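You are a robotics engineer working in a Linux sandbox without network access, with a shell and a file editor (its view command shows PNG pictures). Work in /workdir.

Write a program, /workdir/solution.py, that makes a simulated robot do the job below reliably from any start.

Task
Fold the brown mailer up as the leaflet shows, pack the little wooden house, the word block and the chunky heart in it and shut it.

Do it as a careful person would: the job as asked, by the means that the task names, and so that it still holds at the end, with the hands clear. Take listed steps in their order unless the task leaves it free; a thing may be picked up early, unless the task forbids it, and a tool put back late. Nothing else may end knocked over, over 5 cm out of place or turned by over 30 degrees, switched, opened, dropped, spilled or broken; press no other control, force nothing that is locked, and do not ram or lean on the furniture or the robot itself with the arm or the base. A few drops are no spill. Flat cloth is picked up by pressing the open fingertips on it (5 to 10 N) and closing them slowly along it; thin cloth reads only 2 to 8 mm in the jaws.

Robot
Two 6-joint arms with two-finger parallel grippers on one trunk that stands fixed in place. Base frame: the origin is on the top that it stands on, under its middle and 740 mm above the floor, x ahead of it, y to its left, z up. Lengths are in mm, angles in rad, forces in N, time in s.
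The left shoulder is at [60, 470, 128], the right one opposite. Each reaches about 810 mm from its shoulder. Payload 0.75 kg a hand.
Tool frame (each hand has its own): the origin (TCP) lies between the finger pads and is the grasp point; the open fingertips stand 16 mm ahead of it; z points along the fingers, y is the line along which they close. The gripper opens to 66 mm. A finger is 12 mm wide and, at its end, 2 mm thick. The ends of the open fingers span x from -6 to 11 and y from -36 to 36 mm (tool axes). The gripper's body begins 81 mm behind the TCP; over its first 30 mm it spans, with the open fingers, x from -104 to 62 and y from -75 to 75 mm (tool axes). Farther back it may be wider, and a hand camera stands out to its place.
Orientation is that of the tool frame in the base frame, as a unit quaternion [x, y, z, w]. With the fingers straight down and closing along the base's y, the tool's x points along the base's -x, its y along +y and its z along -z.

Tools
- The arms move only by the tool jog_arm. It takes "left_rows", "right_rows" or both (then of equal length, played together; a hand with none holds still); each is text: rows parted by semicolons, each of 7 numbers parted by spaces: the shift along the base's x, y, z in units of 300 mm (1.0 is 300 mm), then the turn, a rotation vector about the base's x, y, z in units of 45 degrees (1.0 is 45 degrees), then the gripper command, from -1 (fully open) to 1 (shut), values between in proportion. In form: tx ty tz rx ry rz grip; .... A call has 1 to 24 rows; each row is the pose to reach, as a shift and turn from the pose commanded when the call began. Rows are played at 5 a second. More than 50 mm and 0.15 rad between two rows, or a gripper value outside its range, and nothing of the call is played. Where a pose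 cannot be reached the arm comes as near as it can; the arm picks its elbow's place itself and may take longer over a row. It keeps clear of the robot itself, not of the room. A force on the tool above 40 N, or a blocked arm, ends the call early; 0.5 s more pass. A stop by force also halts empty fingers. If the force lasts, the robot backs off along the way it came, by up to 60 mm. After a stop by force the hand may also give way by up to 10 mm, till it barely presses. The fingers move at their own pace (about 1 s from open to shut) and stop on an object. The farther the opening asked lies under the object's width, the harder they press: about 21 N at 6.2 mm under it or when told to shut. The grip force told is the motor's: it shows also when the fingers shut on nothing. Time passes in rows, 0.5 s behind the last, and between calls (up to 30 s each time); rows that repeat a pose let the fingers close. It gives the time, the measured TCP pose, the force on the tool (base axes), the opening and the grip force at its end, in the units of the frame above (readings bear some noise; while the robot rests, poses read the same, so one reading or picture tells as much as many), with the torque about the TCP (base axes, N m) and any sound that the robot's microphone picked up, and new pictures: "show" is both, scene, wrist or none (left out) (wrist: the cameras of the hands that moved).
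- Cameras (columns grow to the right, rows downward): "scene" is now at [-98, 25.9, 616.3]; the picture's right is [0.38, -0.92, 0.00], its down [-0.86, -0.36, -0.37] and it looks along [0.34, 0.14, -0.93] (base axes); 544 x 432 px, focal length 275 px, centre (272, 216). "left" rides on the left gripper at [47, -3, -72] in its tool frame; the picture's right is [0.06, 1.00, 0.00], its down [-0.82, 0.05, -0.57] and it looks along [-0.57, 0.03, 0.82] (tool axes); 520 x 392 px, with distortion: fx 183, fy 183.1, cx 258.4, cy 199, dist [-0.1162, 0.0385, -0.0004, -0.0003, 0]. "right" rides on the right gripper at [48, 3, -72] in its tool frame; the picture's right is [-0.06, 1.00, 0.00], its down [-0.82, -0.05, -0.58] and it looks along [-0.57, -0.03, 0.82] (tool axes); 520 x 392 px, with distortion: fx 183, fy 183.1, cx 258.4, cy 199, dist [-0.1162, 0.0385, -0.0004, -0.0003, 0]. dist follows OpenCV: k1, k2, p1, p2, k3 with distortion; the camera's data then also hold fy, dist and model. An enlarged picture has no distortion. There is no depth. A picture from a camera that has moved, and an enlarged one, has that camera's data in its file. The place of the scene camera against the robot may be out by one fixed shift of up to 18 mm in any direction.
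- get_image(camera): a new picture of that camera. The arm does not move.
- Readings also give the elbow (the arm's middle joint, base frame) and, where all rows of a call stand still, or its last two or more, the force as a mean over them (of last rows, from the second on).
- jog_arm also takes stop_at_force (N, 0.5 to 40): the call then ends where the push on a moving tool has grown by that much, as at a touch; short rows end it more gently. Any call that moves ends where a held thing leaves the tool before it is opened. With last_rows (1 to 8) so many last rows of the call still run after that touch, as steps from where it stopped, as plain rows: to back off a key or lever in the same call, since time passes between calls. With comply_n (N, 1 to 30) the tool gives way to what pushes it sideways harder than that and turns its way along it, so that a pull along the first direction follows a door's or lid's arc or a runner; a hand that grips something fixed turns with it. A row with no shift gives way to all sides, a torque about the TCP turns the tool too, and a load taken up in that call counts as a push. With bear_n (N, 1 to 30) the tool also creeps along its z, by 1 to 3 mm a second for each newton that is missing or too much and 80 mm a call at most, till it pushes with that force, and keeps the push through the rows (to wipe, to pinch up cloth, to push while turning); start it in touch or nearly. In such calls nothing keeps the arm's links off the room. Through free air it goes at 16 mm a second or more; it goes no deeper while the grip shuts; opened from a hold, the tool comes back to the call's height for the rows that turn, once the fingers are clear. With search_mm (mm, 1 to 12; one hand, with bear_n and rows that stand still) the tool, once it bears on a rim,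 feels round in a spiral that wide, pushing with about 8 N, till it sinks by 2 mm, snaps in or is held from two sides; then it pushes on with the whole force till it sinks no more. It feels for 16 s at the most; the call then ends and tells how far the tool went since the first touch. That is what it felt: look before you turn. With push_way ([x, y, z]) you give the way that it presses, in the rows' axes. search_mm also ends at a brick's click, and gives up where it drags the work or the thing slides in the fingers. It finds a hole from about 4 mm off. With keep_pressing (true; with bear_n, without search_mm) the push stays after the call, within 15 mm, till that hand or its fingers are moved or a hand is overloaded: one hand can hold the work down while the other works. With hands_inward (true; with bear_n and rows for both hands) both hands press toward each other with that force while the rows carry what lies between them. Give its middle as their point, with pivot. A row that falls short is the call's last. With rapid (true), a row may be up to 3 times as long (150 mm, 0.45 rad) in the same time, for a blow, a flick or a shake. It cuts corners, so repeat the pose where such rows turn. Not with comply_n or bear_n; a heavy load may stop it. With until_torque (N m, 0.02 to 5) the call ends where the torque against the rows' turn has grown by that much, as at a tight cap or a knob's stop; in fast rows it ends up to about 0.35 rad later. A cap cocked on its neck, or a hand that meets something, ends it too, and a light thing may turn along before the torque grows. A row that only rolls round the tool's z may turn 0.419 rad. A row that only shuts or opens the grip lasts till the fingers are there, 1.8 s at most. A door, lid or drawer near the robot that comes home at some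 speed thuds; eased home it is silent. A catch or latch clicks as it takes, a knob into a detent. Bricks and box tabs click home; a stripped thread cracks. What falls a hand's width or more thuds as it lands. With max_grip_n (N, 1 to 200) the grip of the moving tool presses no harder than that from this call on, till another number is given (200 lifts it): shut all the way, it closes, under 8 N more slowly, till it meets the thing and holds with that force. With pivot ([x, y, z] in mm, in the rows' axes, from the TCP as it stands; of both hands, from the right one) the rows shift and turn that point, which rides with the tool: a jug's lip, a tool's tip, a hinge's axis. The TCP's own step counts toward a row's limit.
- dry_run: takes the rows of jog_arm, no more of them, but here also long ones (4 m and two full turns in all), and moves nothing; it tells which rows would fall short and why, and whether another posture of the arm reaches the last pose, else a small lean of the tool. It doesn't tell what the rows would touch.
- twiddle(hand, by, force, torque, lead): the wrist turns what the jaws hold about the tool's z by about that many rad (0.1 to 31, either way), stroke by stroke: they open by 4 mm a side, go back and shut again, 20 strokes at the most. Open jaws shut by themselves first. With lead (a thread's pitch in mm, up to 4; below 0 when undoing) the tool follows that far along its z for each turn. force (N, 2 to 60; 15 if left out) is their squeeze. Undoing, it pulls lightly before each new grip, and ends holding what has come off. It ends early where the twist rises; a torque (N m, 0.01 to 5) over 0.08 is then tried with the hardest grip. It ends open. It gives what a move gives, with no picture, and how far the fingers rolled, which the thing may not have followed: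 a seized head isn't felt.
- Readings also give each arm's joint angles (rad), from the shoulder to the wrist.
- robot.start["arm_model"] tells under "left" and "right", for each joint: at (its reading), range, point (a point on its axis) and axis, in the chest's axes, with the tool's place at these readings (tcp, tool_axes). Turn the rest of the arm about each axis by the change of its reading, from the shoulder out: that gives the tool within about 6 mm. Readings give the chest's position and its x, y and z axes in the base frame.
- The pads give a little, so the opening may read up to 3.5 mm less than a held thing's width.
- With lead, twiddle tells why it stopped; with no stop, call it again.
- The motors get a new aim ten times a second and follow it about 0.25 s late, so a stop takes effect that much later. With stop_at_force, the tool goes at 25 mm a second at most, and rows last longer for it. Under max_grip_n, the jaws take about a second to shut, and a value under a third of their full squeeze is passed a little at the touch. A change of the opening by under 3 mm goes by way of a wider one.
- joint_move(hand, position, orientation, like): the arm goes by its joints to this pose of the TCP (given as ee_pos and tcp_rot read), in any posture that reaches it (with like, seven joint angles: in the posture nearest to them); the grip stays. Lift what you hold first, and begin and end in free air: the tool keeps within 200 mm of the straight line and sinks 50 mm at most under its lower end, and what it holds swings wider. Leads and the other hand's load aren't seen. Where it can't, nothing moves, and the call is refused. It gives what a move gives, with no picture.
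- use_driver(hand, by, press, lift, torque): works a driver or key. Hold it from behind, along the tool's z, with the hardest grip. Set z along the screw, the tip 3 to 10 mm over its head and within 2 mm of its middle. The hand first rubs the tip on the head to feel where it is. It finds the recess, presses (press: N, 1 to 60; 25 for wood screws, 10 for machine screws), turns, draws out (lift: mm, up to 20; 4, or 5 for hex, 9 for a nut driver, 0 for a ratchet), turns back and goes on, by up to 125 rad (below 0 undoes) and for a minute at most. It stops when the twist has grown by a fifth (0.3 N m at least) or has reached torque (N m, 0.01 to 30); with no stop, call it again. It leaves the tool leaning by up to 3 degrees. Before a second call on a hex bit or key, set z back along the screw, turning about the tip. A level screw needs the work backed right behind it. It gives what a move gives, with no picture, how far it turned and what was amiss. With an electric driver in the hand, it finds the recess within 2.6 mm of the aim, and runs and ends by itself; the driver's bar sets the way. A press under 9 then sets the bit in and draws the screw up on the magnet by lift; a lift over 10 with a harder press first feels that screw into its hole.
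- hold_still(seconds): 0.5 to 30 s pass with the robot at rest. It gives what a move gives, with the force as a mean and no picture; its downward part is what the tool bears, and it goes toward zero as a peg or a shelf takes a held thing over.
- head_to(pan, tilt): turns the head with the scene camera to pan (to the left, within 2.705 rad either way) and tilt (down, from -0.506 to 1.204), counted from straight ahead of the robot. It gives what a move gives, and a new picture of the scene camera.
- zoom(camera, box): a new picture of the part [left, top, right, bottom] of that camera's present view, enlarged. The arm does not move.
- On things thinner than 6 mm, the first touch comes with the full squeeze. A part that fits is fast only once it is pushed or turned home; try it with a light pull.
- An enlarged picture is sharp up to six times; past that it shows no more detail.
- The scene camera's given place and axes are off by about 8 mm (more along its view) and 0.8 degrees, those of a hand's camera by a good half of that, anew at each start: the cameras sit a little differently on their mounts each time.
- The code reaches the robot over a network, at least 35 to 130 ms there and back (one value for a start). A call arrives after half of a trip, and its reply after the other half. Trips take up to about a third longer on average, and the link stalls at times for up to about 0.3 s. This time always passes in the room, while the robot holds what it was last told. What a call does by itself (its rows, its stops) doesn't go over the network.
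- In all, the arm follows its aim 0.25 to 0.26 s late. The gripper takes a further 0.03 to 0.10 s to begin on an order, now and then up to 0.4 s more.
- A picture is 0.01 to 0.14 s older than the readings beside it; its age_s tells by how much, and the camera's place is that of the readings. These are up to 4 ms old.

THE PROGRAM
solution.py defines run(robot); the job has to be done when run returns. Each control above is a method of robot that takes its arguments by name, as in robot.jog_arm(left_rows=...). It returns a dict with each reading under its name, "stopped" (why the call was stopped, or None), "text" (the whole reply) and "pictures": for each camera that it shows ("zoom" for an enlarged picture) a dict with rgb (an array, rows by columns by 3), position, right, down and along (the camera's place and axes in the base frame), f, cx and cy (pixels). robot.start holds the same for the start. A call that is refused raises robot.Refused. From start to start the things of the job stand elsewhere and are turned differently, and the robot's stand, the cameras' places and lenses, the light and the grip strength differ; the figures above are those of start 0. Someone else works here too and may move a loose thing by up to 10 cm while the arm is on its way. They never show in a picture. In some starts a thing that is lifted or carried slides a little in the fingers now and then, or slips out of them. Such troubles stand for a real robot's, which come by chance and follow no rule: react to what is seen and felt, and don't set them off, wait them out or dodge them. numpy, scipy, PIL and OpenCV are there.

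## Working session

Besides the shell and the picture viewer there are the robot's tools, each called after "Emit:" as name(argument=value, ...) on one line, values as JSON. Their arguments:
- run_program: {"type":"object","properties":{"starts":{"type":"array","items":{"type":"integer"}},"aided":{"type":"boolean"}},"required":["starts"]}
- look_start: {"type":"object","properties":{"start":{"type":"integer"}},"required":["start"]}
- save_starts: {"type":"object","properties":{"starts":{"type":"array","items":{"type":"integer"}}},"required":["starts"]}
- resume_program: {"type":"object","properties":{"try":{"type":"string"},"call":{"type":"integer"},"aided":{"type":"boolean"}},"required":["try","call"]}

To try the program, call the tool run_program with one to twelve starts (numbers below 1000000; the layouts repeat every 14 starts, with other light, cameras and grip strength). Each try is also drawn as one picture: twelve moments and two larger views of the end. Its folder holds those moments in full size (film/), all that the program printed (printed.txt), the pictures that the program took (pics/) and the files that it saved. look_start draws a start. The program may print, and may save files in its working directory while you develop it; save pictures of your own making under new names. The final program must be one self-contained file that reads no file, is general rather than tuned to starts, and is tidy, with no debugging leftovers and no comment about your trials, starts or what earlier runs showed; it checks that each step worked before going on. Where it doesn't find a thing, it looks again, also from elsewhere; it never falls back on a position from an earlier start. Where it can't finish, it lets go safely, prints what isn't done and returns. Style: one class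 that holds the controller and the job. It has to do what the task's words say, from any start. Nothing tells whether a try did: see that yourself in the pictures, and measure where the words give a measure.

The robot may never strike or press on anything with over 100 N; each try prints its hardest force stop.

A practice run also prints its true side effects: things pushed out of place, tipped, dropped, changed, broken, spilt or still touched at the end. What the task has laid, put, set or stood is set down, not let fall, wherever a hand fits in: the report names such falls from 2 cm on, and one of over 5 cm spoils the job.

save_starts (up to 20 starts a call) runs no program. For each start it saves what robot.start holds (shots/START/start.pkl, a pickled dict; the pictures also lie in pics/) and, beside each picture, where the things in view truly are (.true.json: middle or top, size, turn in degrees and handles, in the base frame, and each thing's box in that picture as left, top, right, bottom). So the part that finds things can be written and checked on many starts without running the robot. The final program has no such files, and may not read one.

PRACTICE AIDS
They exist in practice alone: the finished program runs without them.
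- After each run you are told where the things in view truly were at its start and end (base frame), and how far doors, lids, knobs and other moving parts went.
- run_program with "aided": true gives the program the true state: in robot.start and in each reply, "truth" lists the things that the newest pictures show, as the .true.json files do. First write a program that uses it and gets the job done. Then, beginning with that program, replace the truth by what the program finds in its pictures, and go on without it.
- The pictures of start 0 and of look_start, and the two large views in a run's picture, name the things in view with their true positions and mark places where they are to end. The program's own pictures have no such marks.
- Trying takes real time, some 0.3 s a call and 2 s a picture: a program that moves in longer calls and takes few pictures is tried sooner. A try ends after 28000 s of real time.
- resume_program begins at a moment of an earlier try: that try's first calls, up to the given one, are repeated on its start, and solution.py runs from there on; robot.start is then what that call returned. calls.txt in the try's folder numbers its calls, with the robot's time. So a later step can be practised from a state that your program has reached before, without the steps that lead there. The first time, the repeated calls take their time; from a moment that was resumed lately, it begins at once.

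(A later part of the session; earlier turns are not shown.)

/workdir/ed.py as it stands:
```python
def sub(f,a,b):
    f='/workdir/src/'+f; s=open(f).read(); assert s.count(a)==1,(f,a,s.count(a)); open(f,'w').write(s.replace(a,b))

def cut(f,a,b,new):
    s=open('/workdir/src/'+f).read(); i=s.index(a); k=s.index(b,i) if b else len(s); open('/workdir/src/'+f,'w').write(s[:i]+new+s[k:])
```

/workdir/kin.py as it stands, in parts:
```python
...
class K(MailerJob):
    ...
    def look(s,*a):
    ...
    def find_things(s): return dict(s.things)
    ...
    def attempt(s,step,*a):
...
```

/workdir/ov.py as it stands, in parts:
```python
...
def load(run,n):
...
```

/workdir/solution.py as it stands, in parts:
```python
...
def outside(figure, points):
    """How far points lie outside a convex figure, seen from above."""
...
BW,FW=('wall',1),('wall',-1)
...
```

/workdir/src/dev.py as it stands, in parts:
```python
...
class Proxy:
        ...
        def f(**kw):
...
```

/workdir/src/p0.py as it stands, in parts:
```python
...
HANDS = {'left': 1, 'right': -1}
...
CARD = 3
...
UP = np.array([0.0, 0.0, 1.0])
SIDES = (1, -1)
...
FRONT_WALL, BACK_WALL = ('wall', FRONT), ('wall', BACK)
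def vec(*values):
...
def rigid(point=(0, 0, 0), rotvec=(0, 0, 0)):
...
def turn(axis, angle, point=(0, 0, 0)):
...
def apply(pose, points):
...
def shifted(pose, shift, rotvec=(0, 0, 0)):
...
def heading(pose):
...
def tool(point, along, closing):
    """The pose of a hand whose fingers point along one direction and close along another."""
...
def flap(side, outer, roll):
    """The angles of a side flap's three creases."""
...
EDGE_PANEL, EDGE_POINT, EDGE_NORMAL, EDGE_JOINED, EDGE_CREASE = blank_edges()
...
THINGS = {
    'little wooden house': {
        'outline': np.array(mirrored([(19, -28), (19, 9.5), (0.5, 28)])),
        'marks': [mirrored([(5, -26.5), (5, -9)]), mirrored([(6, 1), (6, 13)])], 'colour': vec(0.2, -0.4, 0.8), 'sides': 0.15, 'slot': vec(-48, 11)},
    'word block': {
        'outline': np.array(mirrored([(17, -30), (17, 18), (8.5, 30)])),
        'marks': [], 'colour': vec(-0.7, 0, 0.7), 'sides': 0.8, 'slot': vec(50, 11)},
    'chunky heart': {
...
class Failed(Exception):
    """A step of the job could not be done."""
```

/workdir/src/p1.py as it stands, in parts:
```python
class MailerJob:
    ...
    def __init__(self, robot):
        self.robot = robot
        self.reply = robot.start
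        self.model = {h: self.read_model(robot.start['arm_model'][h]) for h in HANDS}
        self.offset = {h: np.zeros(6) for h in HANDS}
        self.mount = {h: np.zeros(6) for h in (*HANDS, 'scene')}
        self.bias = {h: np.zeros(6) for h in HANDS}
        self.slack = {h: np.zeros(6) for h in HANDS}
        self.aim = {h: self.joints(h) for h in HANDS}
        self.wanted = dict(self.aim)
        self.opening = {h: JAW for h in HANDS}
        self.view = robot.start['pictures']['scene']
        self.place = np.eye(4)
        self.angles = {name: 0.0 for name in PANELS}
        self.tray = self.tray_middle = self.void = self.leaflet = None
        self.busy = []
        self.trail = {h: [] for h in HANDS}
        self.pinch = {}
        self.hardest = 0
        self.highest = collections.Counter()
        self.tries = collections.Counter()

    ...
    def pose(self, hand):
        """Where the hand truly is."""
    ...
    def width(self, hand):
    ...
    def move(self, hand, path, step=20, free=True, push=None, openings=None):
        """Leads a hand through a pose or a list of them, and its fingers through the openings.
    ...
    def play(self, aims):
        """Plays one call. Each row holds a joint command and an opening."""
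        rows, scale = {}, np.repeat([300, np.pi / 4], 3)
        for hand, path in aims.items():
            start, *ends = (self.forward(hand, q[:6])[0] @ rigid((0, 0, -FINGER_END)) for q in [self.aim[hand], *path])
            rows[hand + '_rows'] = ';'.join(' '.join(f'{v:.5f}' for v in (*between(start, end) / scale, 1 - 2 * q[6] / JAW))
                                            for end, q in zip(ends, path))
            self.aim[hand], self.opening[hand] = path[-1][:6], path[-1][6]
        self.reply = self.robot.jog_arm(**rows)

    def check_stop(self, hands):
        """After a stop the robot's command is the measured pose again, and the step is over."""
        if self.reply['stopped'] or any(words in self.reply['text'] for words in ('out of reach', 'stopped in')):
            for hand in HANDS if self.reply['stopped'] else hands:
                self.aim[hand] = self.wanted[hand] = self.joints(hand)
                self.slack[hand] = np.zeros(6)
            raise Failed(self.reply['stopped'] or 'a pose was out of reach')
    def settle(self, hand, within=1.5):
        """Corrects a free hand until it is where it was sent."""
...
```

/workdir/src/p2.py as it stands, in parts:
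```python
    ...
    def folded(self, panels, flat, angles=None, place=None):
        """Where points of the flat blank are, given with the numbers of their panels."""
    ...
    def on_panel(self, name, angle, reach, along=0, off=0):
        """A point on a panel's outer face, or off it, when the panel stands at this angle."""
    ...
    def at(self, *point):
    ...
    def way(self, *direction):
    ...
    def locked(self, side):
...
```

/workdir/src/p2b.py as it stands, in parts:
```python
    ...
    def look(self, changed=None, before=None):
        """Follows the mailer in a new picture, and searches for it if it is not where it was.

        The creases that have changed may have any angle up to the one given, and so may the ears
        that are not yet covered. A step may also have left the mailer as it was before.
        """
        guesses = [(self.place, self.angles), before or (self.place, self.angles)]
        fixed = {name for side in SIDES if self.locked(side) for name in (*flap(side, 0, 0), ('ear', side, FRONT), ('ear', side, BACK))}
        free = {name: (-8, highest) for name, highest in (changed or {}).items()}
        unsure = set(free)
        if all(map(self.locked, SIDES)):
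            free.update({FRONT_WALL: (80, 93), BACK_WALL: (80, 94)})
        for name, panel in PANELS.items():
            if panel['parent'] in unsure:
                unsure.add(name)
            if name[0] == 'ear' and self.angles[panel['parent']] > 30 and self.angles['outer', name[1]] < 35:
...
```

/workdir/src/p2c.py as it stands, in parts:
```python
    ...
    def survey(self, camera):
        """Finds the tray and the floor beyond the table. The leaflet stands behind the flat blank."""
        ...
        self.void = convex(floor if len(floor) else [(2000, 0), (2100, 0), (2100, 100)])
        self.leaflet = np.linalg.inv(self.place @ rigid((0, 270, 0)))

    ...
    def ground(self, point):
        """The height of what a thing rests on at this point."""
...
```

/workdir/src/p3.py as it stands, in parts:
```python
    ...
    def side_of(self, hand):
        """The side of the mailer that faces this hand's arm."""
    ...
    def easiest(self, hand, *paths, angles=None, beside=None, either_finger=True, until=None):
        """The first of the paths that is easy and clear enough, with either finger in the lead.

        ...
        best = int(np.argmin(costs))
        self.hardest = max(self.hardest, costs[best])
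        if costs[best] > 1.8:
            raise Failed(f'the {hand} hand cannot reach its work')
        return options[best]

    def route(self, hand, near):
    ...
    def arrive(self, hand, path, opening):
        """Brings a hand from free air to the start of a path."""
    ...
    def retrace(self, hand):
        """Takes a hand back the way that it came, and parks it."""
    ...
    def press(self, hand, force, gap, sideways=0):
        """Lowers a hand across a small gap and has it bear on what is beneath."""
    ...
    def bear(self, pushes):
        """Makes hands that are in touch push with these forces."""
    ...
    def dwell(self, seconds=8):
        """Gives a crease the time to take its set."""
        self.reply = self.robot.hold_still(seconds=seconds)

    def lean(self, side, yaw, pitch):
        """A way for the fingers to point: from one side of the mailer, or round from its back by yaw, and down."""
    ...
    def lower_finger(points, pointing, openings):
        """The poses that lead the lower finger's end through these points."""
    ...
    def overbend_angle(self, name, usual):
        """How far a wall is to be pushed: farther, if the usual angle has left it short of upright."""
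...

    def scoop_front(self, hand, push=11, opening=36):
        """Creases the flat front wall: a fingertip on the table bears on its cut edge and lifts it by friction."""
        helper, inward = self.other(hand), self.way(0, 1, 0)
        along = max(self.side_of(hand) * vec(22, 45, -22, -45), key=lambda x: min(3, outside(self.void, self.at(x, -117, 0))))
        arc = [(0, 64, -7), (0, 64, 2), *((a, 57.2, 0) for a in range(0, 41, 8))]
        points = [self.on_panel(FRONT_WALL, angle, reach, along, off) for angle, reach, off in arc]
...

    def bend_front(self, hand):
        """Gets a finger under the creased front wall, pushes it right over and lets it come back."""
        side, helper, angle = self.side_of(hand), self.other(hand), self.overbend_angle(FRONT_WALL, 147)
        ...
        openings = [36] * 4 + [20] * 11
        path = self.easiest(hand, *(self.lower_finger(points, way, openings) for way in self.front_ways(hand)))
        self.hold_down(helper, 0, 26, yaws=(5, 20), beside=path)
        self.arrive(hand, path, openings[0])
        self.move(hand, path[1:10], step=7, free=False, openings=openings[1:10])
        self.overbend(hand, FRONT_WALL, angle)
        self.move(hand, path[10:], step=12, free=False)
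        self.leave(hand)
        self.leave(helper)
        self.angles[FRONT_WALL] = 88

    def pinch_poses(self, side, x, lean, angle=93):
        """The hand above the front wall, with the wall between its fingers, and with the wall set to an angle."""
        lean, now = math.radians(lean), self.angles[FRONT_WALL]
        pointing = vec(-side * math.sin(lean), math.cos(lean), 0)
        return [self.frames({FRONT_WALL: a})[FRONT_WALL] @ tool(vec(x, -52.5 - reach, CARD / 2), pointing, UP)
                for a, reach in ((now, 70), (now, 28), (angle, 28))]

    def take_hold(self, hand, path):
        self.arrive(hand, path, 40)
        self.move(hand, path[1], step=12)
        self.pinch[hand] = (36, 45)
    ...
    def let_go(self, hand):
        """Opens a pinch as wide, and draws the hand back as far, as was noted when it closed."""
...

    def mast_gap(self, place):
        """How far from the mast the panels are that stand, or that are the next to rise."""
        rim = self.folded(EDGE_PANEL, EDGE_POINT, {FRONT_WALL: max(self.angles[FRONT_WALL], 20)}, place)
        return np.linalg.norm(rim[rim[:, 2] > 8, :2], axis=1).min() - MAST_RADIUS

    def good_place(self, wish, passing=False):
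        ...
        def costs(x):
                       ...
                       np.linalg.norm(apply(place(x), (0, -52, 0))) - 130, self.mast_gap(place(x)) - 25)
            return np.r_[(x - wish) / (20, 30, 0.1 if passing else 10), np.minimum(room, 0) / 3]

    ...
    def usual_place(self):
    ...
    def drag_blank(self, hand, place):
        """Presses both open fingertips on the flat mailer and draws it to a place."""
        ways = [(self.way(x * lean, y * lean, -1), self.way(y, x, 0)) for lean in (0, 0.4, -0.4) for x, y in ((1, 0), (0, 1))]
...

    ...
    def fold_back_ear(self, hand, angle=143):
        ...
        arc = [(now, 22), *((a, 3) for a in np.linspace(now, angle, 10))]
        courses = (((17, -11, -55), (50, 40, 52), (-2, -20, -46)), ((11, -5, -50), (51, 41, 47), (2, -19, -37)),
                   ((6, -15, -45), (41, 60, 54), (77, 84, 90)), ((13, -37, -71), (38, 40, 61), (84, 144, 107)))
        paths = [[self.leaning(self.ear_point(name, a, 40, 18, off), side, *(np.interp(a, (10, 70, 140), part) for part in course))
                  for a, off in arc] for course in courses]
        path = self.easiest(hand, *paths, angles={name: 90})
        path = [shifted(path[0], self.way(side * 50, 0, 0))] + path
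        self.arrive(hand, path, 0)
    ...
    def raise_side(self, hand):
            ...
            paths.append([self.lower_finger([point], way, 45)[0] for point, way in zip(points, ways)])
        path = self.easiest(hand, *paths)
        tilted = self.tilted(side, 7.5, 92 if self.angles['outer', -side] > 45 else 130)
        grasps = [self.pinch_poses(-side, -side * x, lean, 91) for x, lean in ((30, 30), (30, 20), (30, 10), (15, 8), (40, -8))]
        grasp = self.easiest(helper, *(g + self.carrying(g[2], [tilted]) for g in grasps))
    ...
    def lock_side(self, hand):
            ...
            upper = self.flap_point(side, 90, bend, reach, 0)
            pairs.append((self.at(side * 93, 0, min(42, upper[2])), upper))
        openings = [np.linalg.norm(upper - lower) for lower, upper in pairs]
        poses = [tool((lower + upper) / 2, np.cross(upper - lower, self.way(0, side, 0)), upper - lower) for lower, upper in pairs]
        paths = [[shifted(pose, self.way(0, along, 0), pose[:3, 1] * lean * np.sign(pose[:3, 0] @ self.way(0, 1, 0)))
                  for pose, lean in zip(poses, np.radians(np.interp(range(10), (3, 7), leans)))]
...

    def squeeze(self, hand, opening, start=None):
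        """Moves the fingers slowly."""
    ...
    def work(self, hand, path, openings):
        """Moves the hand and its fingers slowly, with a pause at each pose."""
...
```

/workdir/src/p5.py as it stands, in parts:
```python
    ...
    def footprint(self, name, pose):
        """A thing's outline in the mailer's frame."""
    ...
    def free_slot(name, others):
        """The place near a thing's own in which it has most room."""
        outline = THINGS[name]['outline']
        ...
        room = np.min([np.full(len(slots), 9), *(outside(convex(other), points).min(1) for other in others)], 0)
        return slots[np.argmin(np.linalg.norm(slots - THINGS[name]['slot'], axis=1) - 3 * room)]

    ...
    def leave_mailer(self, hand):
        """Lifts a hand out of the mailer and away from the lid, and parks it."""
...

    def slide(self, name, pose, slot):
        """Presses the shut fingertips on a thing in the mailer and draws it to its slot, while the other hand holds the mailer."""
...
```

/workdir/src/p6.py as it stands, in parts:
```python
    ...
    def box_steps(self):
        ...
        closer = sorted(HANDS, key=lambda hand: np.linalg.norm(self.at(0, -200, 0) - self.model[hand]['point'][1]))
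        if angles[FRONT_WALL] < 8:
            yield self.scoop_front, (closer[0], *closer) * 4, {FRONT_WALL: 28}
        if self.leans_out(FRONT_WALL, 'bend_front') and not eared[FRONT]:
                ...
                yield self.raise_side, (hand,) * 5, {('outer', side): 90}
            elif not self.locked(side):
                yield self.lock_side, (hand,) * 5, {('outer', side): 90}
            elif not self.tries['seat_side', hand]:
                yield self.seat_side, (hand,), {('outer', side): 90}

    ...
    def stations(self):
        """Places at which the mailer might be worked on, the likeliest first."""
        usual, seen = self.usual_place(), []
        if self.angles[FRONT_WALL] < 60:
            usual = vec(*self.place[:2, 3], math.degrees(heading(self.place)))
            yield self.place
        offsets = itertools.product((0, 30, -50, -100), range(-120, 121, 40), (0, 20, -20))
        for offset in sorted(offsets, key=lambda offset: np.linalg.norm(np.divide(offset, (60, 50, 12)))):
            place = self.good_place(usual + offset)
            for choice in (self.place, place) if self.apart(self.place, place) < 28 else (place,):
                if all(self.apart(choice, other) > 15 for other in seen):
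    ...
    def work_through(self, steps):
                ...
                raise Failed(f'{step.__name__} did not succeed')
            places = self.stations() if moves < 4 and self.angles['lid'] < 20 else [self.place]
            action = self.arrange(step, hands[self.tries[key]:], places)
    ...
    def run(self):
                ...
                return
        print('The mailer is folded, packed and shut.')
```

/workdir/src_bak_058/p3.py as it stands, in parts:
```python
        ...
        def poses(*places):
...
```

```bash
cd /workdir; python3 - <<'E'
import pickle,glob,numpy as np
for d in sorted(glob.glob('runs/061_start*')+glob.glob('runs/059_start*')):
    fs=sorted(glob.glob(d+'/ck/*.pkl'),key=lambda f:int(f.split('/')[-1][:-4]))
    if not fs: continue
    st,n,T=pickle.load(open(fs[0],'rb'))
    k=[k for k in T if 'leaf' in k]
    if k:
        t=T[k[0]]; p=st['leaflet']@np.r_[t['centre'],1]
        print(d[-7:],int(d.split('start')[1])%14,p[:3].round(),t['size'],t['yaw'],round(np.degrees(np.arctan2(-st['leaflet'][1,0],st['leaflet'][0,0]))))
E
cat kin.py
```

```text
start38 10 [ 46. 114. 133.] [420.0, 193.0, 265.0] -86.0 -86
"""Offline reach / clearance tester: runs the whole job without the robot. kin.py LAYOUT..."""
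import pickle, json, sys, numpy as np, solution as S
from solution import *
class R:
    start=pickle.load(open('/workdir/shots/2/start.pkl','rb'))
    class Refused(Exception): pass
EDGE={0:320,1:385,2:360,3:295,4:375,5:370,6:335,7:275,8:300,9:385,10:-80,11:340,12:280,13:290}
class K(MailerJob):
    loud=False
    def __init__(s,lay=2):
        s.q=None; super().__init__(R); s.q=1
        d=json.load(open(f'/workdir/shots/{lay}/pics/000_scene.true.json')); d=d if isinstance(d,list) else d['things']; T={t['name']:t for t in d}
        m=T['brown mailer']; s.place=rigid((*m['centre'][:2],0),UP*np.radians(m['yaw']))
        s.things={k:rigid((*T[k]['centre'][:2],21),UP*np.radians(T[k]['yaw']+(0 if k[0]=='l' else 90))) for k in THINGS}
        s.tray_middle=s.things['little wooden house'][:3,3].copy(); a=unit(s.things['word block'][:2,3]-s.things['chunky heart'][:2,3]); b=a[::-1]*(1,-1)
        s.tray=convex([s.tray_middle[:2]+a*130*i+b*75*k for i in SIDES for k in SIDES]); e=EDGE[lay]
        s.void=convex([(e,-2000),(e,2000),(np.sign(e)*2000,0)]); s.leaflet=np.linalg.inv(s.place@rigid((0,270,0))); s.told=set()
        for h in HANDS: s.park(h)
    def joints(s,h): return s.wanted[h] if s.q else super().joints(h)
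    def check_stop(s,h): pass
    def play(s,aims):
        s.reply={**s.reply,"stopped":None}
        for h,p in aims.items(): s.aim[h]=p[-1][:6]; s.opening[h]=p[-1][6]
    def swing_to(s,h,q): s.aim[h]=s.wanted[h]=q; s.check(h)
    def send(s,h,q): pass
    def check(s,h):
        l=s.model[h]['range']; q=s.wanted[h]
        if s.robot and np.minimum(q-l[:,0],l[:,1]-q).min()<0.05: print(f' !limit {h[0]}',np.degrees(q).round().astype(int).tolist(),end='')
    def move(s,h,*a,**k): super().move(h,*a,**k); s.check(h)
    def dwell(s,*a): pass
    def force(s,h): return np.zeros(3)
    def look(s,*a):
        pass
    def width(s,h): return getattr(s,'w',0)
    def hand_shot(s,h): pass
    def corrected(s,c): pass
    def find_things(s): return dict(s.things)
    def locate(s,c,n,*a,held=False): return (0,np.eye(4)) if held else (1,s.things[n])
    def pack(s,n,p,slot): s.w=2*THINGS[n]['outline'][:,0].max(); super().pack(n,p,slot); s.things[n]=s.place@rigid((*slot,19))
    def rehearse(s,*a): s.count=getattr(s,'count',0)+1; return super().rehearse(*a)
    def arrange(s,*a):
        s.count=0; r=super().arrange(*a)
        if s.count>3: print(f' ({s.count}x {a[0].__name__})',end='')
        return r
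    def easiest(s,hand,*paths,**k):
        if s.robot is None: return super().easiest(hand,*paths,**k)
        try: p=super().easiest(hand,*paths,**k)
        except Failed:
            if s.now not in s.told: s.told.add(s.now); print(' UNREACH',hand[0],*[f"{min(9,s.posture(hand,[x@turn(UP,h) for x in p])[0]):.1f}/{s.clearance(hand,[x@turn(UP,h) for x in p],k.get('angles'),k.get('beside')):.0f}" for p in paths[:8] for h in (0,np.pi)[:1+k.get('either_finger',1)]],end='')
            raise
        a,b=s.posture(hand,p)[0],s.clearance(hand,p[:k.get('until')],k.get('angles'),k.get('beside'))
        if a>0.95 or b<5.5 or s.loud: print(f' [{s.now} {hand[0]} {a:.1f}/{b:.0f}{s.what(hand,p,k) if b<8 else ""}]',end='')
        return p
    def what(s,hand,p,k):
        A=k.get('angles'); best=(99,)
        P=[(i,x) for i,e in enumerate(zip(p,p[1:])) for x in steps_between(*e,1+int(distance(*e)/12))]+[(0,p[0])] if not isinstance(A,list) else list(enumerate(p))
        for i,x in P:
            o=np.vstack([apply(y,HAND_RIM) for y in k.get('beside') or [s.goal(s.other(hand))]])
            pts=np.vstack([s.folded(CARD_PANEL,CARD_POINT,A[i] if isinstance(A,list) else A),o]); d=np.abs(apply(np.linalg.inv(x),pts)[:,None]-HAND_BOXES.mean(2))-np.diff(HAND_BOXES)[...,0]/2
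            d=np.linalg.norm(np.maximum(d,0),axis=2)+np.minimum(d.max(2),0); a,b=np.unravel_index(d.argmin(),d.shape)
            if d.min()<best[0]: best=(d.min(),i,b,S.short(list(PANELS)[CARD_PANEL[a]]) if a<len(CARD_PANEL) else 'hand')
        return f' p{best[1]}b{best[2]}{best[3]}' if best[0]<14 else ' room'
    def route(s,hand,near):
        q=super().route(hand,near); st=s.forward(hand,near)[0]; P=steps_between(st,s.forward(hand,q)[0],10)+[s.forward(hand,x)[0] for x in np.linspace(q,s.relay(hand,q),40)]
        g=(s.gaps(hand,P,opening=s.opening[hand])+[max(0,20-0.5*np.linalg.norm(p[:3,3]-st[:3,3])) for p in P]).min()
        if g<6: print(f' <route {s.now} {hand[0]} {g:.0f}>',end='')
        return q
    def attempt(s,step,*a):
        s.now=step.__name__+':'+a[0][0]
        try: step(*a)
        except Failed as e:
            print(' FAILED',s.now,end='')
            for h in HANDS: s.park(h)
        if step.__name__[:4]=='bend':
            for k in SIDES: s.angles['ear',k,FRONT if step.__name__[5]=='f' else BACK]=-13
        if step.__name__ in('move_mailer','drag_blank'): print(f' {s.now[0]}{s.now[-1]}->({s.place[0,3]:.0f},{s.place[1,3]:.0f},{np.degrees(heading(s.place)):.0f})',end='')
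if __name__=='__main__':
    for lay in map(int,sys.argv[1:]):
        j=K(lay); print(lay,':',end='')
        try: j.work_through(j.box_steps); j.pack_things(); j.work_through(j.lid_steps)
        except Failed as e: print(' GAVE UP',e,end='')
        print(flush=True)
```

```bash
cd /workdir
cat > e_.py <<'E'
from ed import sub,cut
# latch tracking
sub('p1.py',"        self.reply = self.robot.jog_arm(**rows)\n","        self.reply = self.robot.jog_arm(**rows)\n        self.listen()\n\n    def listen(self):\n        \"\"\"The tabs of a side wall click as they go home.\"\"\"\n        if 'click' in self.reply['text']:\n            self.latched.add(self.locking)\n") if False else None
E
grep -n "self.reply = self.robot.jog_arm" src/*.py; grep -n "self.tries = collections" src/*.py; python3 - <<'E'
import pickle,glob,numpy as np
from solution import *
for d in sorted(glob.glob('runs/061_start*')+glob.glob('runs/059_start*'),key=lambda d:int(d.split('start')[1])%14):
    fs=sorted(glob.glob(d+'/ck/*.pkl'),key=lambda f:int(f.split('/')[-1][:-4]))
    if not fs: continue
    st,n,T=pickle.load(open(fs[0],'rb')); k=int(d.split('start')[1])%14
    xs=np.arange(-150,500.)
    print(k,d[-7:],[ (lambda o:int(xs[np.abs(o).argmin()]))(outside(st['void'],np.c_[xs,np.full_like(xs,y)])) for y in (-250,-100,0,150)],end=' | ')
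E
```

```text
src/p1.py:183:        self.reply = self.robot.jog_arm(**rows)
src/p1.py:24:        self.tries = collections.Counter()
0 start28 [322, 322, 322, 322] | 0 start14 [322, 322, 322, 322] | 1 start15 [374, 374, 374, 374] | 2 start16 [371, 372, 373, 376] | 3 start31 [274, 274, 274, 274] | 3 start17 [274, 274, 274, 274] | 4 start32 [368, 370, 371, 373] | 4 start18 [367, 368, 368, 369] | 5 start33 [385, 383, 382, 379] | 5 start19 [385, 382, 381, 379] | 6 start34 [326, 326, 326, 326] | 7 start35 [280, 278, 278, 278] | 7 start21 [279, 277, 276, 274] | 8 start36 [275, 276, 277, 280] | 8 start22 [276, 278, 279, 281] | 9 start37 [378, 378, 378, 380] | 9 start23 [376, 377, 378, 380] | 10 start38 [-78, -78, -78, -78] | 11 start39 [332, 335, 337, 341] | 11 start25 [332, 335, 338, 341] | 12 start40 [276, 277, 278, 280] | 12 start26 [278, 278, 278, 280] | 13 start41 [282, 282, 282, 284] | 13 start27 [282, 282, 282, 282] | 
```

```bash
cd /workdir; cat > e_.py <<'E'
from ed import sub,cut
# latch tracking
sub('p1.py',"        self.reply = self.robot.jog_arm(**rows)\n",'''        self.reply = self.robot.jog_arm(**rows)
        self.listen()

    def listen(self):
        """The tabs of a side wall click as they go home."""
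        if self.locking and 'click' in self.reply['text']:
            self.latched.add(self.locking)
''')
sub('p1.py',"        self.tray = self.tray_middle = self.void = self.leaflet = None\n","        self.tray = self.tray_middle = self.void = self.leaflet = self.locking = None\n        self.seated, self.latched = set(), set()\n")
sub('p3.py',"        self.reply = self.robot.hold_still(seconds=seconds)\n","        self.reply = self.robot.hold_still(seconds=seconds)\n        self.listen()\n")
sub('p2b.py',"fixed = {name for side in SIDES if self.locked(side) for name","fixed = {name for side in self.latched for name")
sub('p2c.py',"rigid((0, 270, 0))","rigid((0, 280, 0))")
# demand
sub('p3.py','''        self.hardest = max(self.hardest, costs[best])
        if costs[best] > 1.8:
            raise Failed(f'the {hand} hand cannot reach its work')
        return options[best]
''','''        self.demand(costs[best], f'the {hand} hand cannot reach its work')
        return options[best]

    def demand(self, cost, trouble):
        """Notes how hard a move is, and refuses one that is too hard."""
        self.hardest = max(self.hardest, cost)
        if cost > 1.8:
            raise Failed(trouble)
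''')
# front wall
sub('p3.py','''    def scoop_front(self, hand, push=11, opening=36):''','''    def overhang(self, place, *alongs):
        """How far the flat front wall stands out over the table's edge, at the least, at these points along it."""
        return -outside(self.void, apply(place, [(x, -109.7, 0) for x in alongs])).max()

    def edge_places(self):
        """The place nearby, if there is one, at which the front wall stands out over the table's edge and has room to rise."""
        normals, offsets = self.void
        outward = -vec(*normals[np.argmax(normals @ self.place[:2, 3] - offsets)], 0)
        shift = 32 - self.overhang(self.place, -33, 33)
        place = shifted(self.place, outward * shift)
        if shift < 220 and outward @ self.way(0, -1, 0) > 0.7 and min(self.mast_gap(place, a) for a in (20, 90, 147)) > 15:
            yield place

    def scoop_front(self, hand, push=11, opening=36):''')
sub('p3.py','''key=lambda x: min(3, outside(self.void, self.at(x, -117, 0))))
''','''key=lambda x: min(20, -self.overhang(self.place, x)))
        self.demand(3 + self.overhang(self.place, along) / 10, 'there is no table in front of the mailer')
''')
cut('p3.py','''        """Gets a finger under the creased front wall''','''        path = self.easiest(hand, *(self.lower_finger(points, way, openings)''','''        """Gets a finger under the front wall, which is creased or overhangs, pushes it right over and lets it come back."""
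        side, helper, angle = self.side_of(hand), self.other(hand), self.overbend_angle(FRONT_WALL, 147)
        now = self.angles[FRONT_WALL]
        if now < 60:
            free = self.overhang(self.place, side * 17, side * 33) > 23
            self.demand(0 if free or now >= 8 else 2, 'no finger gets under the front wall')
            now = -5 if free else 10
        places = [(now, 67, 7), (now, 50, 5), *((a, 46, 0) for a in np.linspace(max(now, 40), angle, 8)),
                  *((a, 44, 0) for a in (130, 110, 90, 78)), (78, 50, 20)]
        points = [self.on_panel(FRONT_WALL, a, reach, side * 25, off) for a, reach, off in places]
        openings = [50] * 3 + [36] + [20] * 11
''')
sub('p3.py','''    def mast_gap(self, place):
        """How far from the mast the panels are that stand, or that are the next to rise."""
        rim = self.folded(EDGE_PANEL, EDGE_POINT, {FRONT_WALL: max(self.angles[FRONT_WALL], 20)}, place)''','''    def mast_gap(self, place, front=20):
        """How far from the mast the panels are that stand, with the front wall at least this high."""
        rim = self.folded(EDGE_PANEL, EDGE_POINT, {FRONT_WALL: max(self.angles[FRONT_WALL], front)}, place)''')
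sub('p3.py',"(x - wish) / (20, 30, 0.1 if passing else 10)","(x - wish) / (20, 30, 0.01 if passing or self.angles[FRONT_WALL] < 60 else 10)")
sub('p3.py','''"""Presses both open fingertips on the flat mailer and draws it to a place."""''','''"""Presses both open fingertips on the flat mailer and draws it to a place, without a turn."""''')
# back ear
sub('p3.py','''        courses = (((17, -11, -55), (50, 40, 52), (-2, -20, -46)), ((11, -5, -50), (51, 41, 47), (2, -19, -37)),
                   ((6, -15, -45), (41, 60, 54), (77, 84, 90)), ((13, -37, -71), (38, 40, 61), (84, 144, 107)))''','''        courses = (((28, -22, -37), (51, 38, 38), (16, -42, -7)), ((3, -54, -75), (36, 47, 55), (79, 147, 97)),
                   ((17, -11, -55), (50, 40, 52), (-2, -20, -46)))''')
sub('p3.py',"path = self.easiest(hand, *paths, angles={name: 90})\n        path = [shifted(path[0], self.way(side * 50","path = self.easiest(hand, *paths, angles={name: 90, ('wing', side): 25})\n        path = [shifted(path[0], self.way(side * 50")
# lock_side
sub('p3.py','''            pairs.append((self.at(side * 93, 0, min(42, upper[2])), upper))
''','''            pairs.append((self.at(side * 93, 0, min(42, upper[2])), upper))
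        if self.locked(side):
            pairs[:9] = [(self.at(side * 100, 0, z), self.at(side * 62, 0, z)) for z in np.linspace(80, 24, 9)]
''')
cut('p3.py',"        self.arrive(hand, path, openings[0])\n        self.move(hand, path[1:4], step=4","    def squeeze(",'''        self.arrive(hand, path, openings[0])
        self.locking = side
        self.seated.discard(side)
        self.move(hand, path[1:4], step=4, free=False, openings=openings[1:4])
        self.work(hand, path[4:9], openings[4:9])
        for rise in (0, 3, 5):
            self.work(hand, [shifted(path[9], UP * rise)], [17])
            self.squeeze(hand, 5)
            if self.width(hand) < 10.5:
                break
        self.bear({hand: -UP * 9})
        self.squeeze(hand, 9.5)
        self.squeeze(hand, 14)
        self.angles.update(flap(side, 90, 180))
        self.retrace(hand)
        self.let_go(helper)

''')
sub('p3.py','''        path = self.easiest(hand, *paths)
        self.arrive(hand, path, 0)
        self.press(hand, 8, 9)''','''        self.seated.add(side)
        self.arrive(hand, self.easiest(hand, *paths), 0)
        self.locking = side
        self.press(hand, 8, 9)''')
# loop
sub('p6.py',"        if angles[FRONT_WALL] < 8:\n","        if angles[FRONT_WALL] < 8 and (self.tries['bend_front'] > 1 or not list(self.edge_places())):\n")
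sub('p6.py','''            elif not self.locked(side):
                yield self.lock_side, (hand,) * 5, {('outer', side): 90}
            elif not self.tries['seat_side', hand]:
                yield self.seat_side, (hand,), {('outer', side): 90}''','''            elif not self.locked(side) or side in self.seated - self.latched and self.tries['lock_side', hand] < 4:
                yield self.lock_side, (hand,) * 6, {('outer', side): 90}
            elif side not in self.seated | self.latched:
                yield self.seat_side, (hand,) * 6, {('outer', side): 90}''')
sub('p6.py','''        usual, seen = self.usual_place(), []
        if self.angles[FRONT_WALL] < 60:
            usual = vec(*self.place[:2, 3], math.degrees(heading(self.place)))
            yield self.place
        offsets = itertools.product((0, 30, -50, -100), range(-120, 121, 40), (0, 20, -20))
''','''        usual, seen = self.usual_place(), []
        offsets = itertools.product((0, 30, -50, -100), range(-120, 121, 40), (0, 20, -20))
        if self.angles[FRONT_WALL] < 60:
            usual = vec(*self.place[:2, 3], math.degrees(heading(self.place)))
            offsets = itertools.product((0, 35, -35, -70), range(-80, 81, 40), (0,))
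            seen.append(self.place)
            yield from (self.place, *self.edge_places())
''')
sub('p6.py',"places = self.stations() if moves","places = itertools.islice(self.stations(), 30) if moves")
sub('p6.py',"        print('The mailer is folded, packed and shut.')","""        doubt = '' if len(self.latched) == len(SIDES) else ' Not sure to be done: a side wall was not heard to latch.'
        print('The mailer is folded, packed and shut.' + doubt)""")
# packing
cut('p5.py','    def slide(self',None,'''    def push_aside(self, name, pose):
        """Pushes a thing that lies in the mailer towards its side wall with the shut fingertips."""
        side, outline = np.sign(THINGS[name]['slot'][0]), self.footprint(name, pose)
        hand = max(HANDS, key=lambda h: -self.side_of(h) * side)
        inner, y = (side * outline[:, 0]).min(), outline[:, 1].mean()
        points = [(inner - 14, 80), (inner - 14, CARD + 7), (inner + 64 - (side * outline[:, 0]).max(), CARD + 7)]
        paths = [[tool(self.at(side * x, y, z), self.way(0, lean, -1), self.way(1, 0, 0)) for x, z in points] for lean in (0.3, 0.45, 0.15)]
        path = self.easiest(hand, *paths)
        self.arrive(hand, path, 0)
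        self.move(hand, path[1], step=10)
        self.settle(hand)
        self.move(hand, [path[2], path[1]], step=3)
        self.leave_mailer(hand)

    def packing_steps(self, poses):
        """What is left of the packing. Things in the mailer have to leave room for the rest, and for the lid's flaps."""
        outlines = {name: self.footprint(name, pose) for name, pose in poses.items() if self.ground(pose[:3, 3]) == CARD}
        for name in THINGS:
            others = {other: outline for other, outline in outlines.items() if other != name}
            slot, room = self.free_slot(name, others.values())
            if name in outlines:
                if (np.abs(outlines[name][:, 0]).max() > 75 or outlines[name][:, 1].min() < -42) and self.tries['pack', name] < 4:
                    yield self.pack, name, poses[name], slot
                continue
            for other in sorted(others, key=lambda other: np.abs(others[other][:, 0]).max()):
                if room < 1.5 and abs(THINGS[other]['slot'][0]) > 20 and self.tries['push_aside', other] < 2:
                    yield self.push_aside, other, poses[other]
            yield self.pack, name, poses[name], slot

    def pack_things(self):
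        """Packs until every thing is seen to lie well in the mailer."""
        self.look()
        while (task := next(self.packing_steps(self.find_things()), None)):
            key = task[0].__name__, task[1]
            if self.tries[key] == 6:
                raise Failed(f'the {task[1]} could not be packed')
            self.tries[key] += 1
            self.attempt(*task)
            self.look()
''')
sub('p5.py','''        """The place near a thing's own in which it has most room."""''','''        """The place near a thing's own in which it has most room, and how much that is."""''')
sub('p5.py',"        return slots[np.argmin(np.linalg.norm(slots - THINGS[name]['slot'], axis=1) - 3 * room)]","        best = np.argmin(np.linalg.norm(slots - THINGS[name]['slot'], axis=1) - 3 * room)\n        return slots[best], room[best]")
sub('p0.py',"vec(-48, 11)","vec(-47, 11)"); sub('p0.py',"vec(50, 11)","vec(48, 11)")
E
python3 e_.py && ./mk.sh && sed -i 's/^EDGE=.*/EDGE={0:322,1:374,2:372,3:274,4:369,5:382,6:326,7:277,8:277,9:378,10:-78,11:336,12:278,13:282}/; s/rigid((0,270,0))/rigid((0,280,0))/; s/    def dwell(s,\*a): pass/    def dwell(s,*a): s.latched.add(s.locking)/' kin.py && (time python3 kin.py 0 1 2 3 4 5 6 > k1.txt 2>&1 & python3 kin.py 7 8 9 11 12 13 10 > k2.txt 2>&1; wait); cut -c1-900 k1.txt k2.txt
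```

```text
0 : (4x bend_front) dr->(251,-43,81) mr->(215,-20,-90) [fold_back_ear:l l 0.4/4 p9b1e-f] [fold_back_ear:r r 0.4/4 p9b1e+f]
1 : (4x bend_front) dr->(299,-113,86) <route bend_front:r r 5> mr->(215,-20,-90) [fold_back_ear:l l 0.4/4 p9b1e-f] [fold_back_ear:r r 0.4/4 p9b1e+f]
2 : (4x bend_front) dr->(295,-42,91) [bend_front:r l 0.4/5 p0b1hand] mr->(214,-33,-91) [fold_back_ear:l l 0.4/4 p9b1e-f] [fold_back_ear:r r 0.4/4 p9b1e+f]
3 : (4x bend_front) dr->(205,-125,101) mr->(199,-54,-89) [fold_back_ear:l l 0.5/4 p9b1e-f] [fold_back_ear:r r 0.3/4 p9b1e+f] mr->(199,-20,-90)
4 : (4x bend_front) dr->(296,-47,83) <route bend_front:r r 6> mr->(214,-40,-88) [fold_back_ear:l l 0.5/4 p9b1e-f] [fold_back_ear:r r 0.4/4 p9b1e+f]
5 : (4x bend_front) dr->(335,-11,60) mr->(215,-20,-178) mr->(215,-20,-90) [fold_back_ear:l l 0.4/4 p9b1e-f] [fold_back_ear:r r 0.4/4 p9b1e+f]
6 : (4x bend_front) dr->(252,-33,95) [bend_front:r l 0.5/5 p0b1hand] mr->(215,-20,-90) [fold_back_ear:l l 0.4/4 p9b1e-f] [fold_back_ear:r r 0.4/4 p9b1e+f]
7 : (4x bend_front) dr->(209,-144,78) mr->(202,-30,-91) [fold_back_ear:l l 0.4/4 p9b1e-f] [fold_back_ear:r r 0.4/4 p9b1e+f]
8 : (4x bend_front) dr->(221,-74,67) mr->(215,-20,-175) mr->(202,-63,-91) [fold_back_ear:l l 0.5/4 p9b1e-f] [fold_back_ear:r r 0.3/4 p9b1e+f] mr->(202,-20,-90)
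9 : (4x bend_front) dr->(338,-36,124) mr->(211,-84,-93) [fold_back_ear:l l 0.6/4 p9b1e-f] [fold_back_ear:r r 0.4/4 p9b1e+f] mr->(215,-20,-90)
11 : (4x bend_front) dr->(281,-116,66) mr->(215,-20,-178) mr->(223,-75,-94) [fold_back_ear:l l 0.6/4 p9b1e-f] [fold_back_ear:r r 0.3/4 p9b1e+f] mr->(215,-20,-90) [pack:c l 0.7/5 p10b0FW]
12 : (4x bend_front) dr->(215,-74,107) <route bend_front:r r 6> mr->(203,-65,-90) [fold_back_ear:l l 0.5/4 p9b1e-f] [fold_back_ear:r r 0.3/4 p9b1e+f] mr->(203,-20,-90)
13 : (4x bend_front) dr->(220,-62,108) <route bend_front:r r 6> mr->(199,-67,-109) <route fold_back_ear:l r 5> [fold_back_ear:l l 0.7/4 p9b1e-f] [fold_back_ear:r r 0.5/4 p9b1e+f] ml->(207,-20,-90)
10 : (9x scoop_front) dl->(131,155,-86) (5x raise_back) ml->(163,12,-43) (4x raise_back) (25x bend_back) ml->(144,84,-97) (24x bend_back) ml->(215,42,-88) [fold_back_ear:r r 0.5/4 p9b1e+f] [fold_back_ear:l l 0.3/4 p9b1e-f]
real	2m5.881s
user	2m4.610s
sys	0m0.149s
```

Emit:
run_program(starts=[43,44,45,46,47,48,49,50,51,53,54,55], aided=true)

```text
start 43: the program ran to its end; ended at 1455 s after 732 calls; force stops 0; side effects: none; picture: runs/062_start43/film.png
truly, at the start (base frame, mm): brown mailer middle [250.0, -113.0, 2.0], turned 86.0 degrees; little wooden house middle [217.0, 333.0, 13.0], turned -3.0 degrees; brown mailer inside top [246.0, -112.0, 3.0], turned 86.0 degrees; word block middle [297.0, 337.0, 13.0], turned -92.0 degrees; chunky heart middle [136.0, 329.0, 13.0], turned -79.0 degrees; brown mailer right outer wall middle [258.0, 6.0, 2.0], turned to -0.0 degrees (shut 90.0, open 0.0); brown mailer right front ear middle [337.0, -8.0, 2.0], turned to -0.0 degrees (shut 90.0, open 0.0); brown mailer right wall top middle [260.0, 38.0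, 2.0], turned to 0.0 degrees (shut 90.0, open 0.0); brown mailer right inner wall middle [262.0, 69.0, 2.0], turned to 0.0 degrees (shut 90.0, open 0.0); brown mailer right back ear middle [178.0, 3.0, 2.0], turned to 0.0 degrees (shut 90.0, open 0.0); brown mailer front wall middle [330.0, -118.0, 2.0], turned to 0.0 degrees (shut 90.0, open 0.0); brown mailer back wall middle [169.0, -107.0, 2.0], turned to -0.0 degrees (shut 90.0, open 0.0); brown mailer right lid wing middle [96.0, -1.0, 2.0], turned to 0.0 degrees (shut 90.0, open 0.0); order tray middle [217.0, 333.0, 8.0], turned -87.0 degrees; brown mailer lid middle [90.0, -102.0, 2.0], turned to -0.0 degrees (shut 90.0, open 0.0); brown mailer left front ear middle [321.0, -228.0, 2.0], turned to -0.0 degrees (shut 90.0, open 0.0)
truly, at the end (base frame, mm): brown mailer middle [213.0, -8.0, 2.0], turned -95.0 degrees; little wooden house middle [232.0, 42.0, 11.0], turned -94.0 degrees; brown mailer inside top [217.0, -8.0, 3.0], turned -95.0 degrees; word block middle [222.0, -60.0, 11.0], turned 178.0 degrees; chunky heart middle [214.0, -9.0, 11.0], turned 177.0 degrees; order tray middle [217.0, 333.0, 8.0], turned -87.0 degrees; brown mailer right wall top middle [206.0, -95.0, 59.0], turned to 89.1 degrees (shut 90.0, open 0.0); brown mailer right back ear middle [235.0, -97.0, 28.0], turned to 89.5 degrees (shut 90.0, open 0.0); brown mailer right outer wall middle [206.0, -98.0, 30.0], turned to 89.5 degrees (shut 90.0, open 0.0); brown mailer left wall top middle [221.0, 80.0, 58.0], turned to 94.9 degrees (shut 90.0, open 0.0); brown mailer right inner wall middle [206.0, -91.0, 31.0], turned to 90.2 degrees (shut 90.0, open 0.0); brown mailer right lid wing middle [208.0, -85.0, 36.0], turned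 to 95.0 degrees (shut 90.0, open 0.0); brown mailer left outer wall middle [221.0, 83.0, 30.0], turned to 89.5 degrees (shut 90.0, open 0.0); brown mailer left inner wall middle [220.0, 76.0, 30.0], turned to 84.4 degrees (shut 90.0, open 0.0); brown mailer left lid wing middle [221.0, 72.0, 36.0], turned to 88.9 degrees (shut 90.0, open 0.0); brown mailer lid middle [214.0, -8.0, 56.0], turned to 91.2 degrees (shut 90.0, open 0.0)
truly, parts that move: brown mailer right outer wall turns from 90 (shut) to 0 (open) degrees: -0 at the start, -0.1 to 90.5 on the way, 89.5 at the end; brown mailer right front ear turns from 90 (shut) to 0 (open) degrees: -0 at the start, -20.3 to 145.5 on the way, 89.4 at the end; brown mailer right wall top turns from 90 (shut) to 0 (open) degrees: 0 at the start, 0 to 98.9 on the way, 89.1 at the end; brown mailer right inner wall turns from 90 (shut) to 0 (open) degrees: 0 at the start, 0 to 101.2 on the way, 90.2 at the end; brown mailer right back ear turns from 90 (shut) to 0 (open) degrees: 0 at the start, -27.8 to 149.4 on the way, 89.5 at the end; brown mailer front wall turns from 90 (shut) to 0 (open) degrees: 0 at the start, 0 to 143.3 on the way, 89 at the end; brown mailer back wall turns from 90 (shut) to 0 (open) degrees: -0 at the start, -0 to 148 on the way, 91.3 at the end; brown mailer right lid wing turns from 90 (shut) to 0 (open) degrees: 0 at the start, 0 to 160.9 on the way, 95 at the end
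pack broke off: the little wooden house does not sit between the fingers
The mailer is folded, packed and shut.

start 44: the program ran to its end; ended at 1504 s after 747 calls; force stops 0; side effects: none; picture: runs/062_start44/film.png
truly, at the start (base frame, mm): brown mailer middle [222.0, -42.0, 2.0], turned 91.0 degrees; little wooden house middle [217.0, 343.0, 13.0], turned -102.0 degrees; brown mailer inside top [218.0, -42.0, 3.0], turned 91.0 degrees; word block middle [209.0, 264.0, 13.0], turned 169.0 degrees; chunky heart middle [225.0, 424.0, 13.0], turned -178.0 degrees; brown mailer front wall middle [303.0, -41.0, 2.0], turned to 0.0 degrees (shut 90.0, open 0.0); brown mailer right front ear middle [300.0, 70.0, 2.0], turned to -0.0 degrees (shut 90.0, open 0.0); brown mailer right outer wall middle [221.0, 78.0, 2.0], turned to -0.0 degrees (shut 90.0, open 0.0); brown mailer right wall top middle [220.0, 110.0, 2.0], turned to 0.0 degrees (shut 90.0, open 0.0); brown mailer right inner wall middle [220.0, 141.0, 2.0], turned to 0.0 degrees (shut 90.0, open 0.0); brown mailer left front ear middle [303.0, -151.0, 2.0], turned to -0.0 degrees (shut 90.0, open 0.0); brown mailer back wall middle [141.0, -43.0, 2.0], turned to -0.0 degrees (shut 90.0, open 0.0); brown mailer right back ear middle [141.0, 68.0, 2.0], turned to 0.0 degrees (shut 90.0, open 0.0); brown mailer left outer wall middle [224.0, -161.0, 2.0], turned to -0.0 degrees (shut 90.0, open 0.0); brown mailer left wall top middle [224.0, -193.0, 2.0], turned to 0.0 degrees (shut 90.0, open 0.0); brown mailer left back ear middle [144.0, -153.0, 2.0], turned to 0.0 degrees (shut 90.0, open 0.0)
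truly, at the end (base frame, mm): brown mailer middle [205.0, -18.0, 2.0], turned -90.0 degrees; little wooden house middle [218.0, 33.0, 11.0], turned 88.0 degrees; brown mailer inside top [209.0, -18.0, 3.0], turned -90.0 degrees; word block middle [218.0, -72.0, 11.0], turned 0.0 degrees; chunky heart middle [204.0, -19.0, 11.0], turned 0.0 degrees; order tray middle [217.0, 343.0, 8.0], turned 174.0 degrees; brown mailer right wall top middle [204.0, -106.0, 59.0], turned to 86.1 degrees (shut 90.0, open 0.0); brown mailer right back ear middle [233.0, -106.0, 28.0], turned to 89.5 degrees (shut 90.0, open 0.0); brown mailer right outer wall middle [204.0, -109.0, 30.0], turned to 89.5 degrees (shut 90.0, open 0.0); brown mailer right inner wall middle [204.0, -102.0, 31.0], turned to 93.1 degrees (shut 90.0, open 0.0); brown mailer right lid wing middle [205.0, -97.0, 36.0], turned to 92.3 degrees (shut 90.0, open 0.0); brown mailer right front ear middle [174.0, -105.0, 29.0], turned to 89.4 degrees (shut 90.0, open 0.0); brown mailer left wall top middle [205.0, 70.0, 58.0], turned to 94.9 degrees (shut 90.0, open 0.0); brown mailer left outer wall middle [205.0, 73.0, 30.0], turned to 89.5 degrees (shut 90.0, open 0.0); brown mailer left back ear middle [234.0, 70.0, 28.0], turned to 89.5 degrees (shut 90.0, open 0.0); brown mailer left inner wall middle [205.0, 66.0, 30.0], turned to 84.3 degrees (shut 90.0, open 0.0)
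truly, parts that move: brown mailer front wall turns from 90 (shut) to 0 (open) degrees: 0 at the start, 0 to 154.5 on the way, 89 at the end; brown mailer right front ear turns from 90 (shut) to 0 (open) degrees: -0 at the start, -61.9 to 141.5 on the way, 89.4 at the end; brown mailer right outer wall turns from 90 (shut) to 0 (open) degrees: -0 at the start, -0 to 90.5 on the way, 89.5 at the end; brown mailer right wall top turns from 90 (shut) to 0 (open) degrees: 0 at the start, 0 to 98.5 on the way, 86.1 at the end; brown mailer right inner wall turns from 90 (shut) to 0 (open) degrees: 0 at the start, 0 to 105.6 on the way, 93.1 at the end; brown mailer left front ear turns from 90 (shut) to 0 (open) degrees: -0 at the start, -57.6 to 145.6 on the way, 89.4 at the end; brown mailer back wall turns from 90 (shut) to 0 (open) degrees: -0 at the start, -0.1 to 146.9 on the way, 91.3 at the end; brown mailer right back ear turns from 90 (shut) to 0 (open) degrees: 0 at the start, -25.2 to 147.1 on the way, 89.5 at the end
The mailer is folded, packed and shut.

start 45: the program ran to its end; ended at 1916 s after 1018 calls; force stops 1, the hardest at 40 N; side effects: none; picture: runs/062_start45/film.png
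truly, at the start (base frame, mm): brown mailer middle [168.0, -125.0, 2.0], turned 101.0 degrees; little wooden house middle [112.0, 300.0, 13.0], turned 159.0 degrees; brown mailer inside top [164.0, -125.0, 3.0], turned 101.0 degrees; word block middle [35.0, 320.0, 13.0], turned 70.0 degrees; chunky heart middle [190.0, 280.0, 13.0], turned 83.0 degrees; brown mailer left inner wall middle [202.0, -304.0, 2.0], turned to 0.0 degrees (shut 90.0, open 0.0); brown mailer left wall top middle [196.0, -273.0, 2.0], turned to 0.0 degrees (shut 90.0, open 0.0); brown mailer left front ear middle [266.0, -218.0, 2.0], turned to -0.0 degrees (shut 90.0, open 0.0); order tray middle [112.0, 300.0, 8.0], turned 75.0 degrees; brown mailer left outer wall middle [190.0, -242.0, 2.0], turned to -0.0 degrees (shut 90.0, open 0.0); brown mailer left back ear middle [110.0, -248.0, 2.0], turned to 0.0 degrees (shut 90.0, open 0.0); brown mailer front wall middle [247.0, -110.0, 2.0], turned to 0.0 degrees (shut 90.0, open 0.0)
truly, at the end (base frame, mm): brown mailer middle [251.0, -15.0, 2.0], turned -96.0 degrees; little wooden house middle [268.0, 38.0, 11.0], turned 85.0 degrees; brown mailer inside top [255.0, -15.0, 3.0], turned -96.0 degrees; word block middle [255.0, -70.0, 11.0], turned -5.0 degrees; chunky heart middle [248.0, -14.0, 11.0], turned -7.0 degrees; order tray middle [112.0, 301.0, 8.0], turned 75.0 degrees; brown mailer right lid wing middle [244.0, -93.0, 73.0], turned to 91.1 degrees (shut 90.0, open 0.0); brown mailer right wall top middle [242.0, -102.0, 58.0], turned to 93.9 degrees (shut 90.0, open 0.0); brown mailer right back ear middle [272.0, -105.0, 29.0], turned to 89.4 degrees (shut 90.0, open 0.0); brown mailer right outer wall middle [241.0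, -105.0, 30.0], turned to 89.5 degrees (shut 90.0, open 0.0); brown mailer right inner wall middle [242.0, -98.0, 30.0], turned to 85.3 degrees (shut 90.0, open 0.0); brown mailer right front ear middle [212.0, -99.0, 29.0], turned to 89.4 degrees (shut 90.0, open 0.0); brown mailer left wall top middle [260.0, 73.0, 58.0], turned to 93.9 degrees (shut 90.0, open 0.0); brown mailer left lid wing middle [260.0, 64.0, 73.0], turned to 92.0 degrees (shut 90.0, open 0.0); brown mailer left outer wall middle [261.0, 76.0, 30.0], turned to 89.5 degrees (shut 90.0, open 0.0); brown mailer left inner wall middle [260.0, 69.0, 30.0], turned to 85.4 degrees (shut 90.0, open 0.0)
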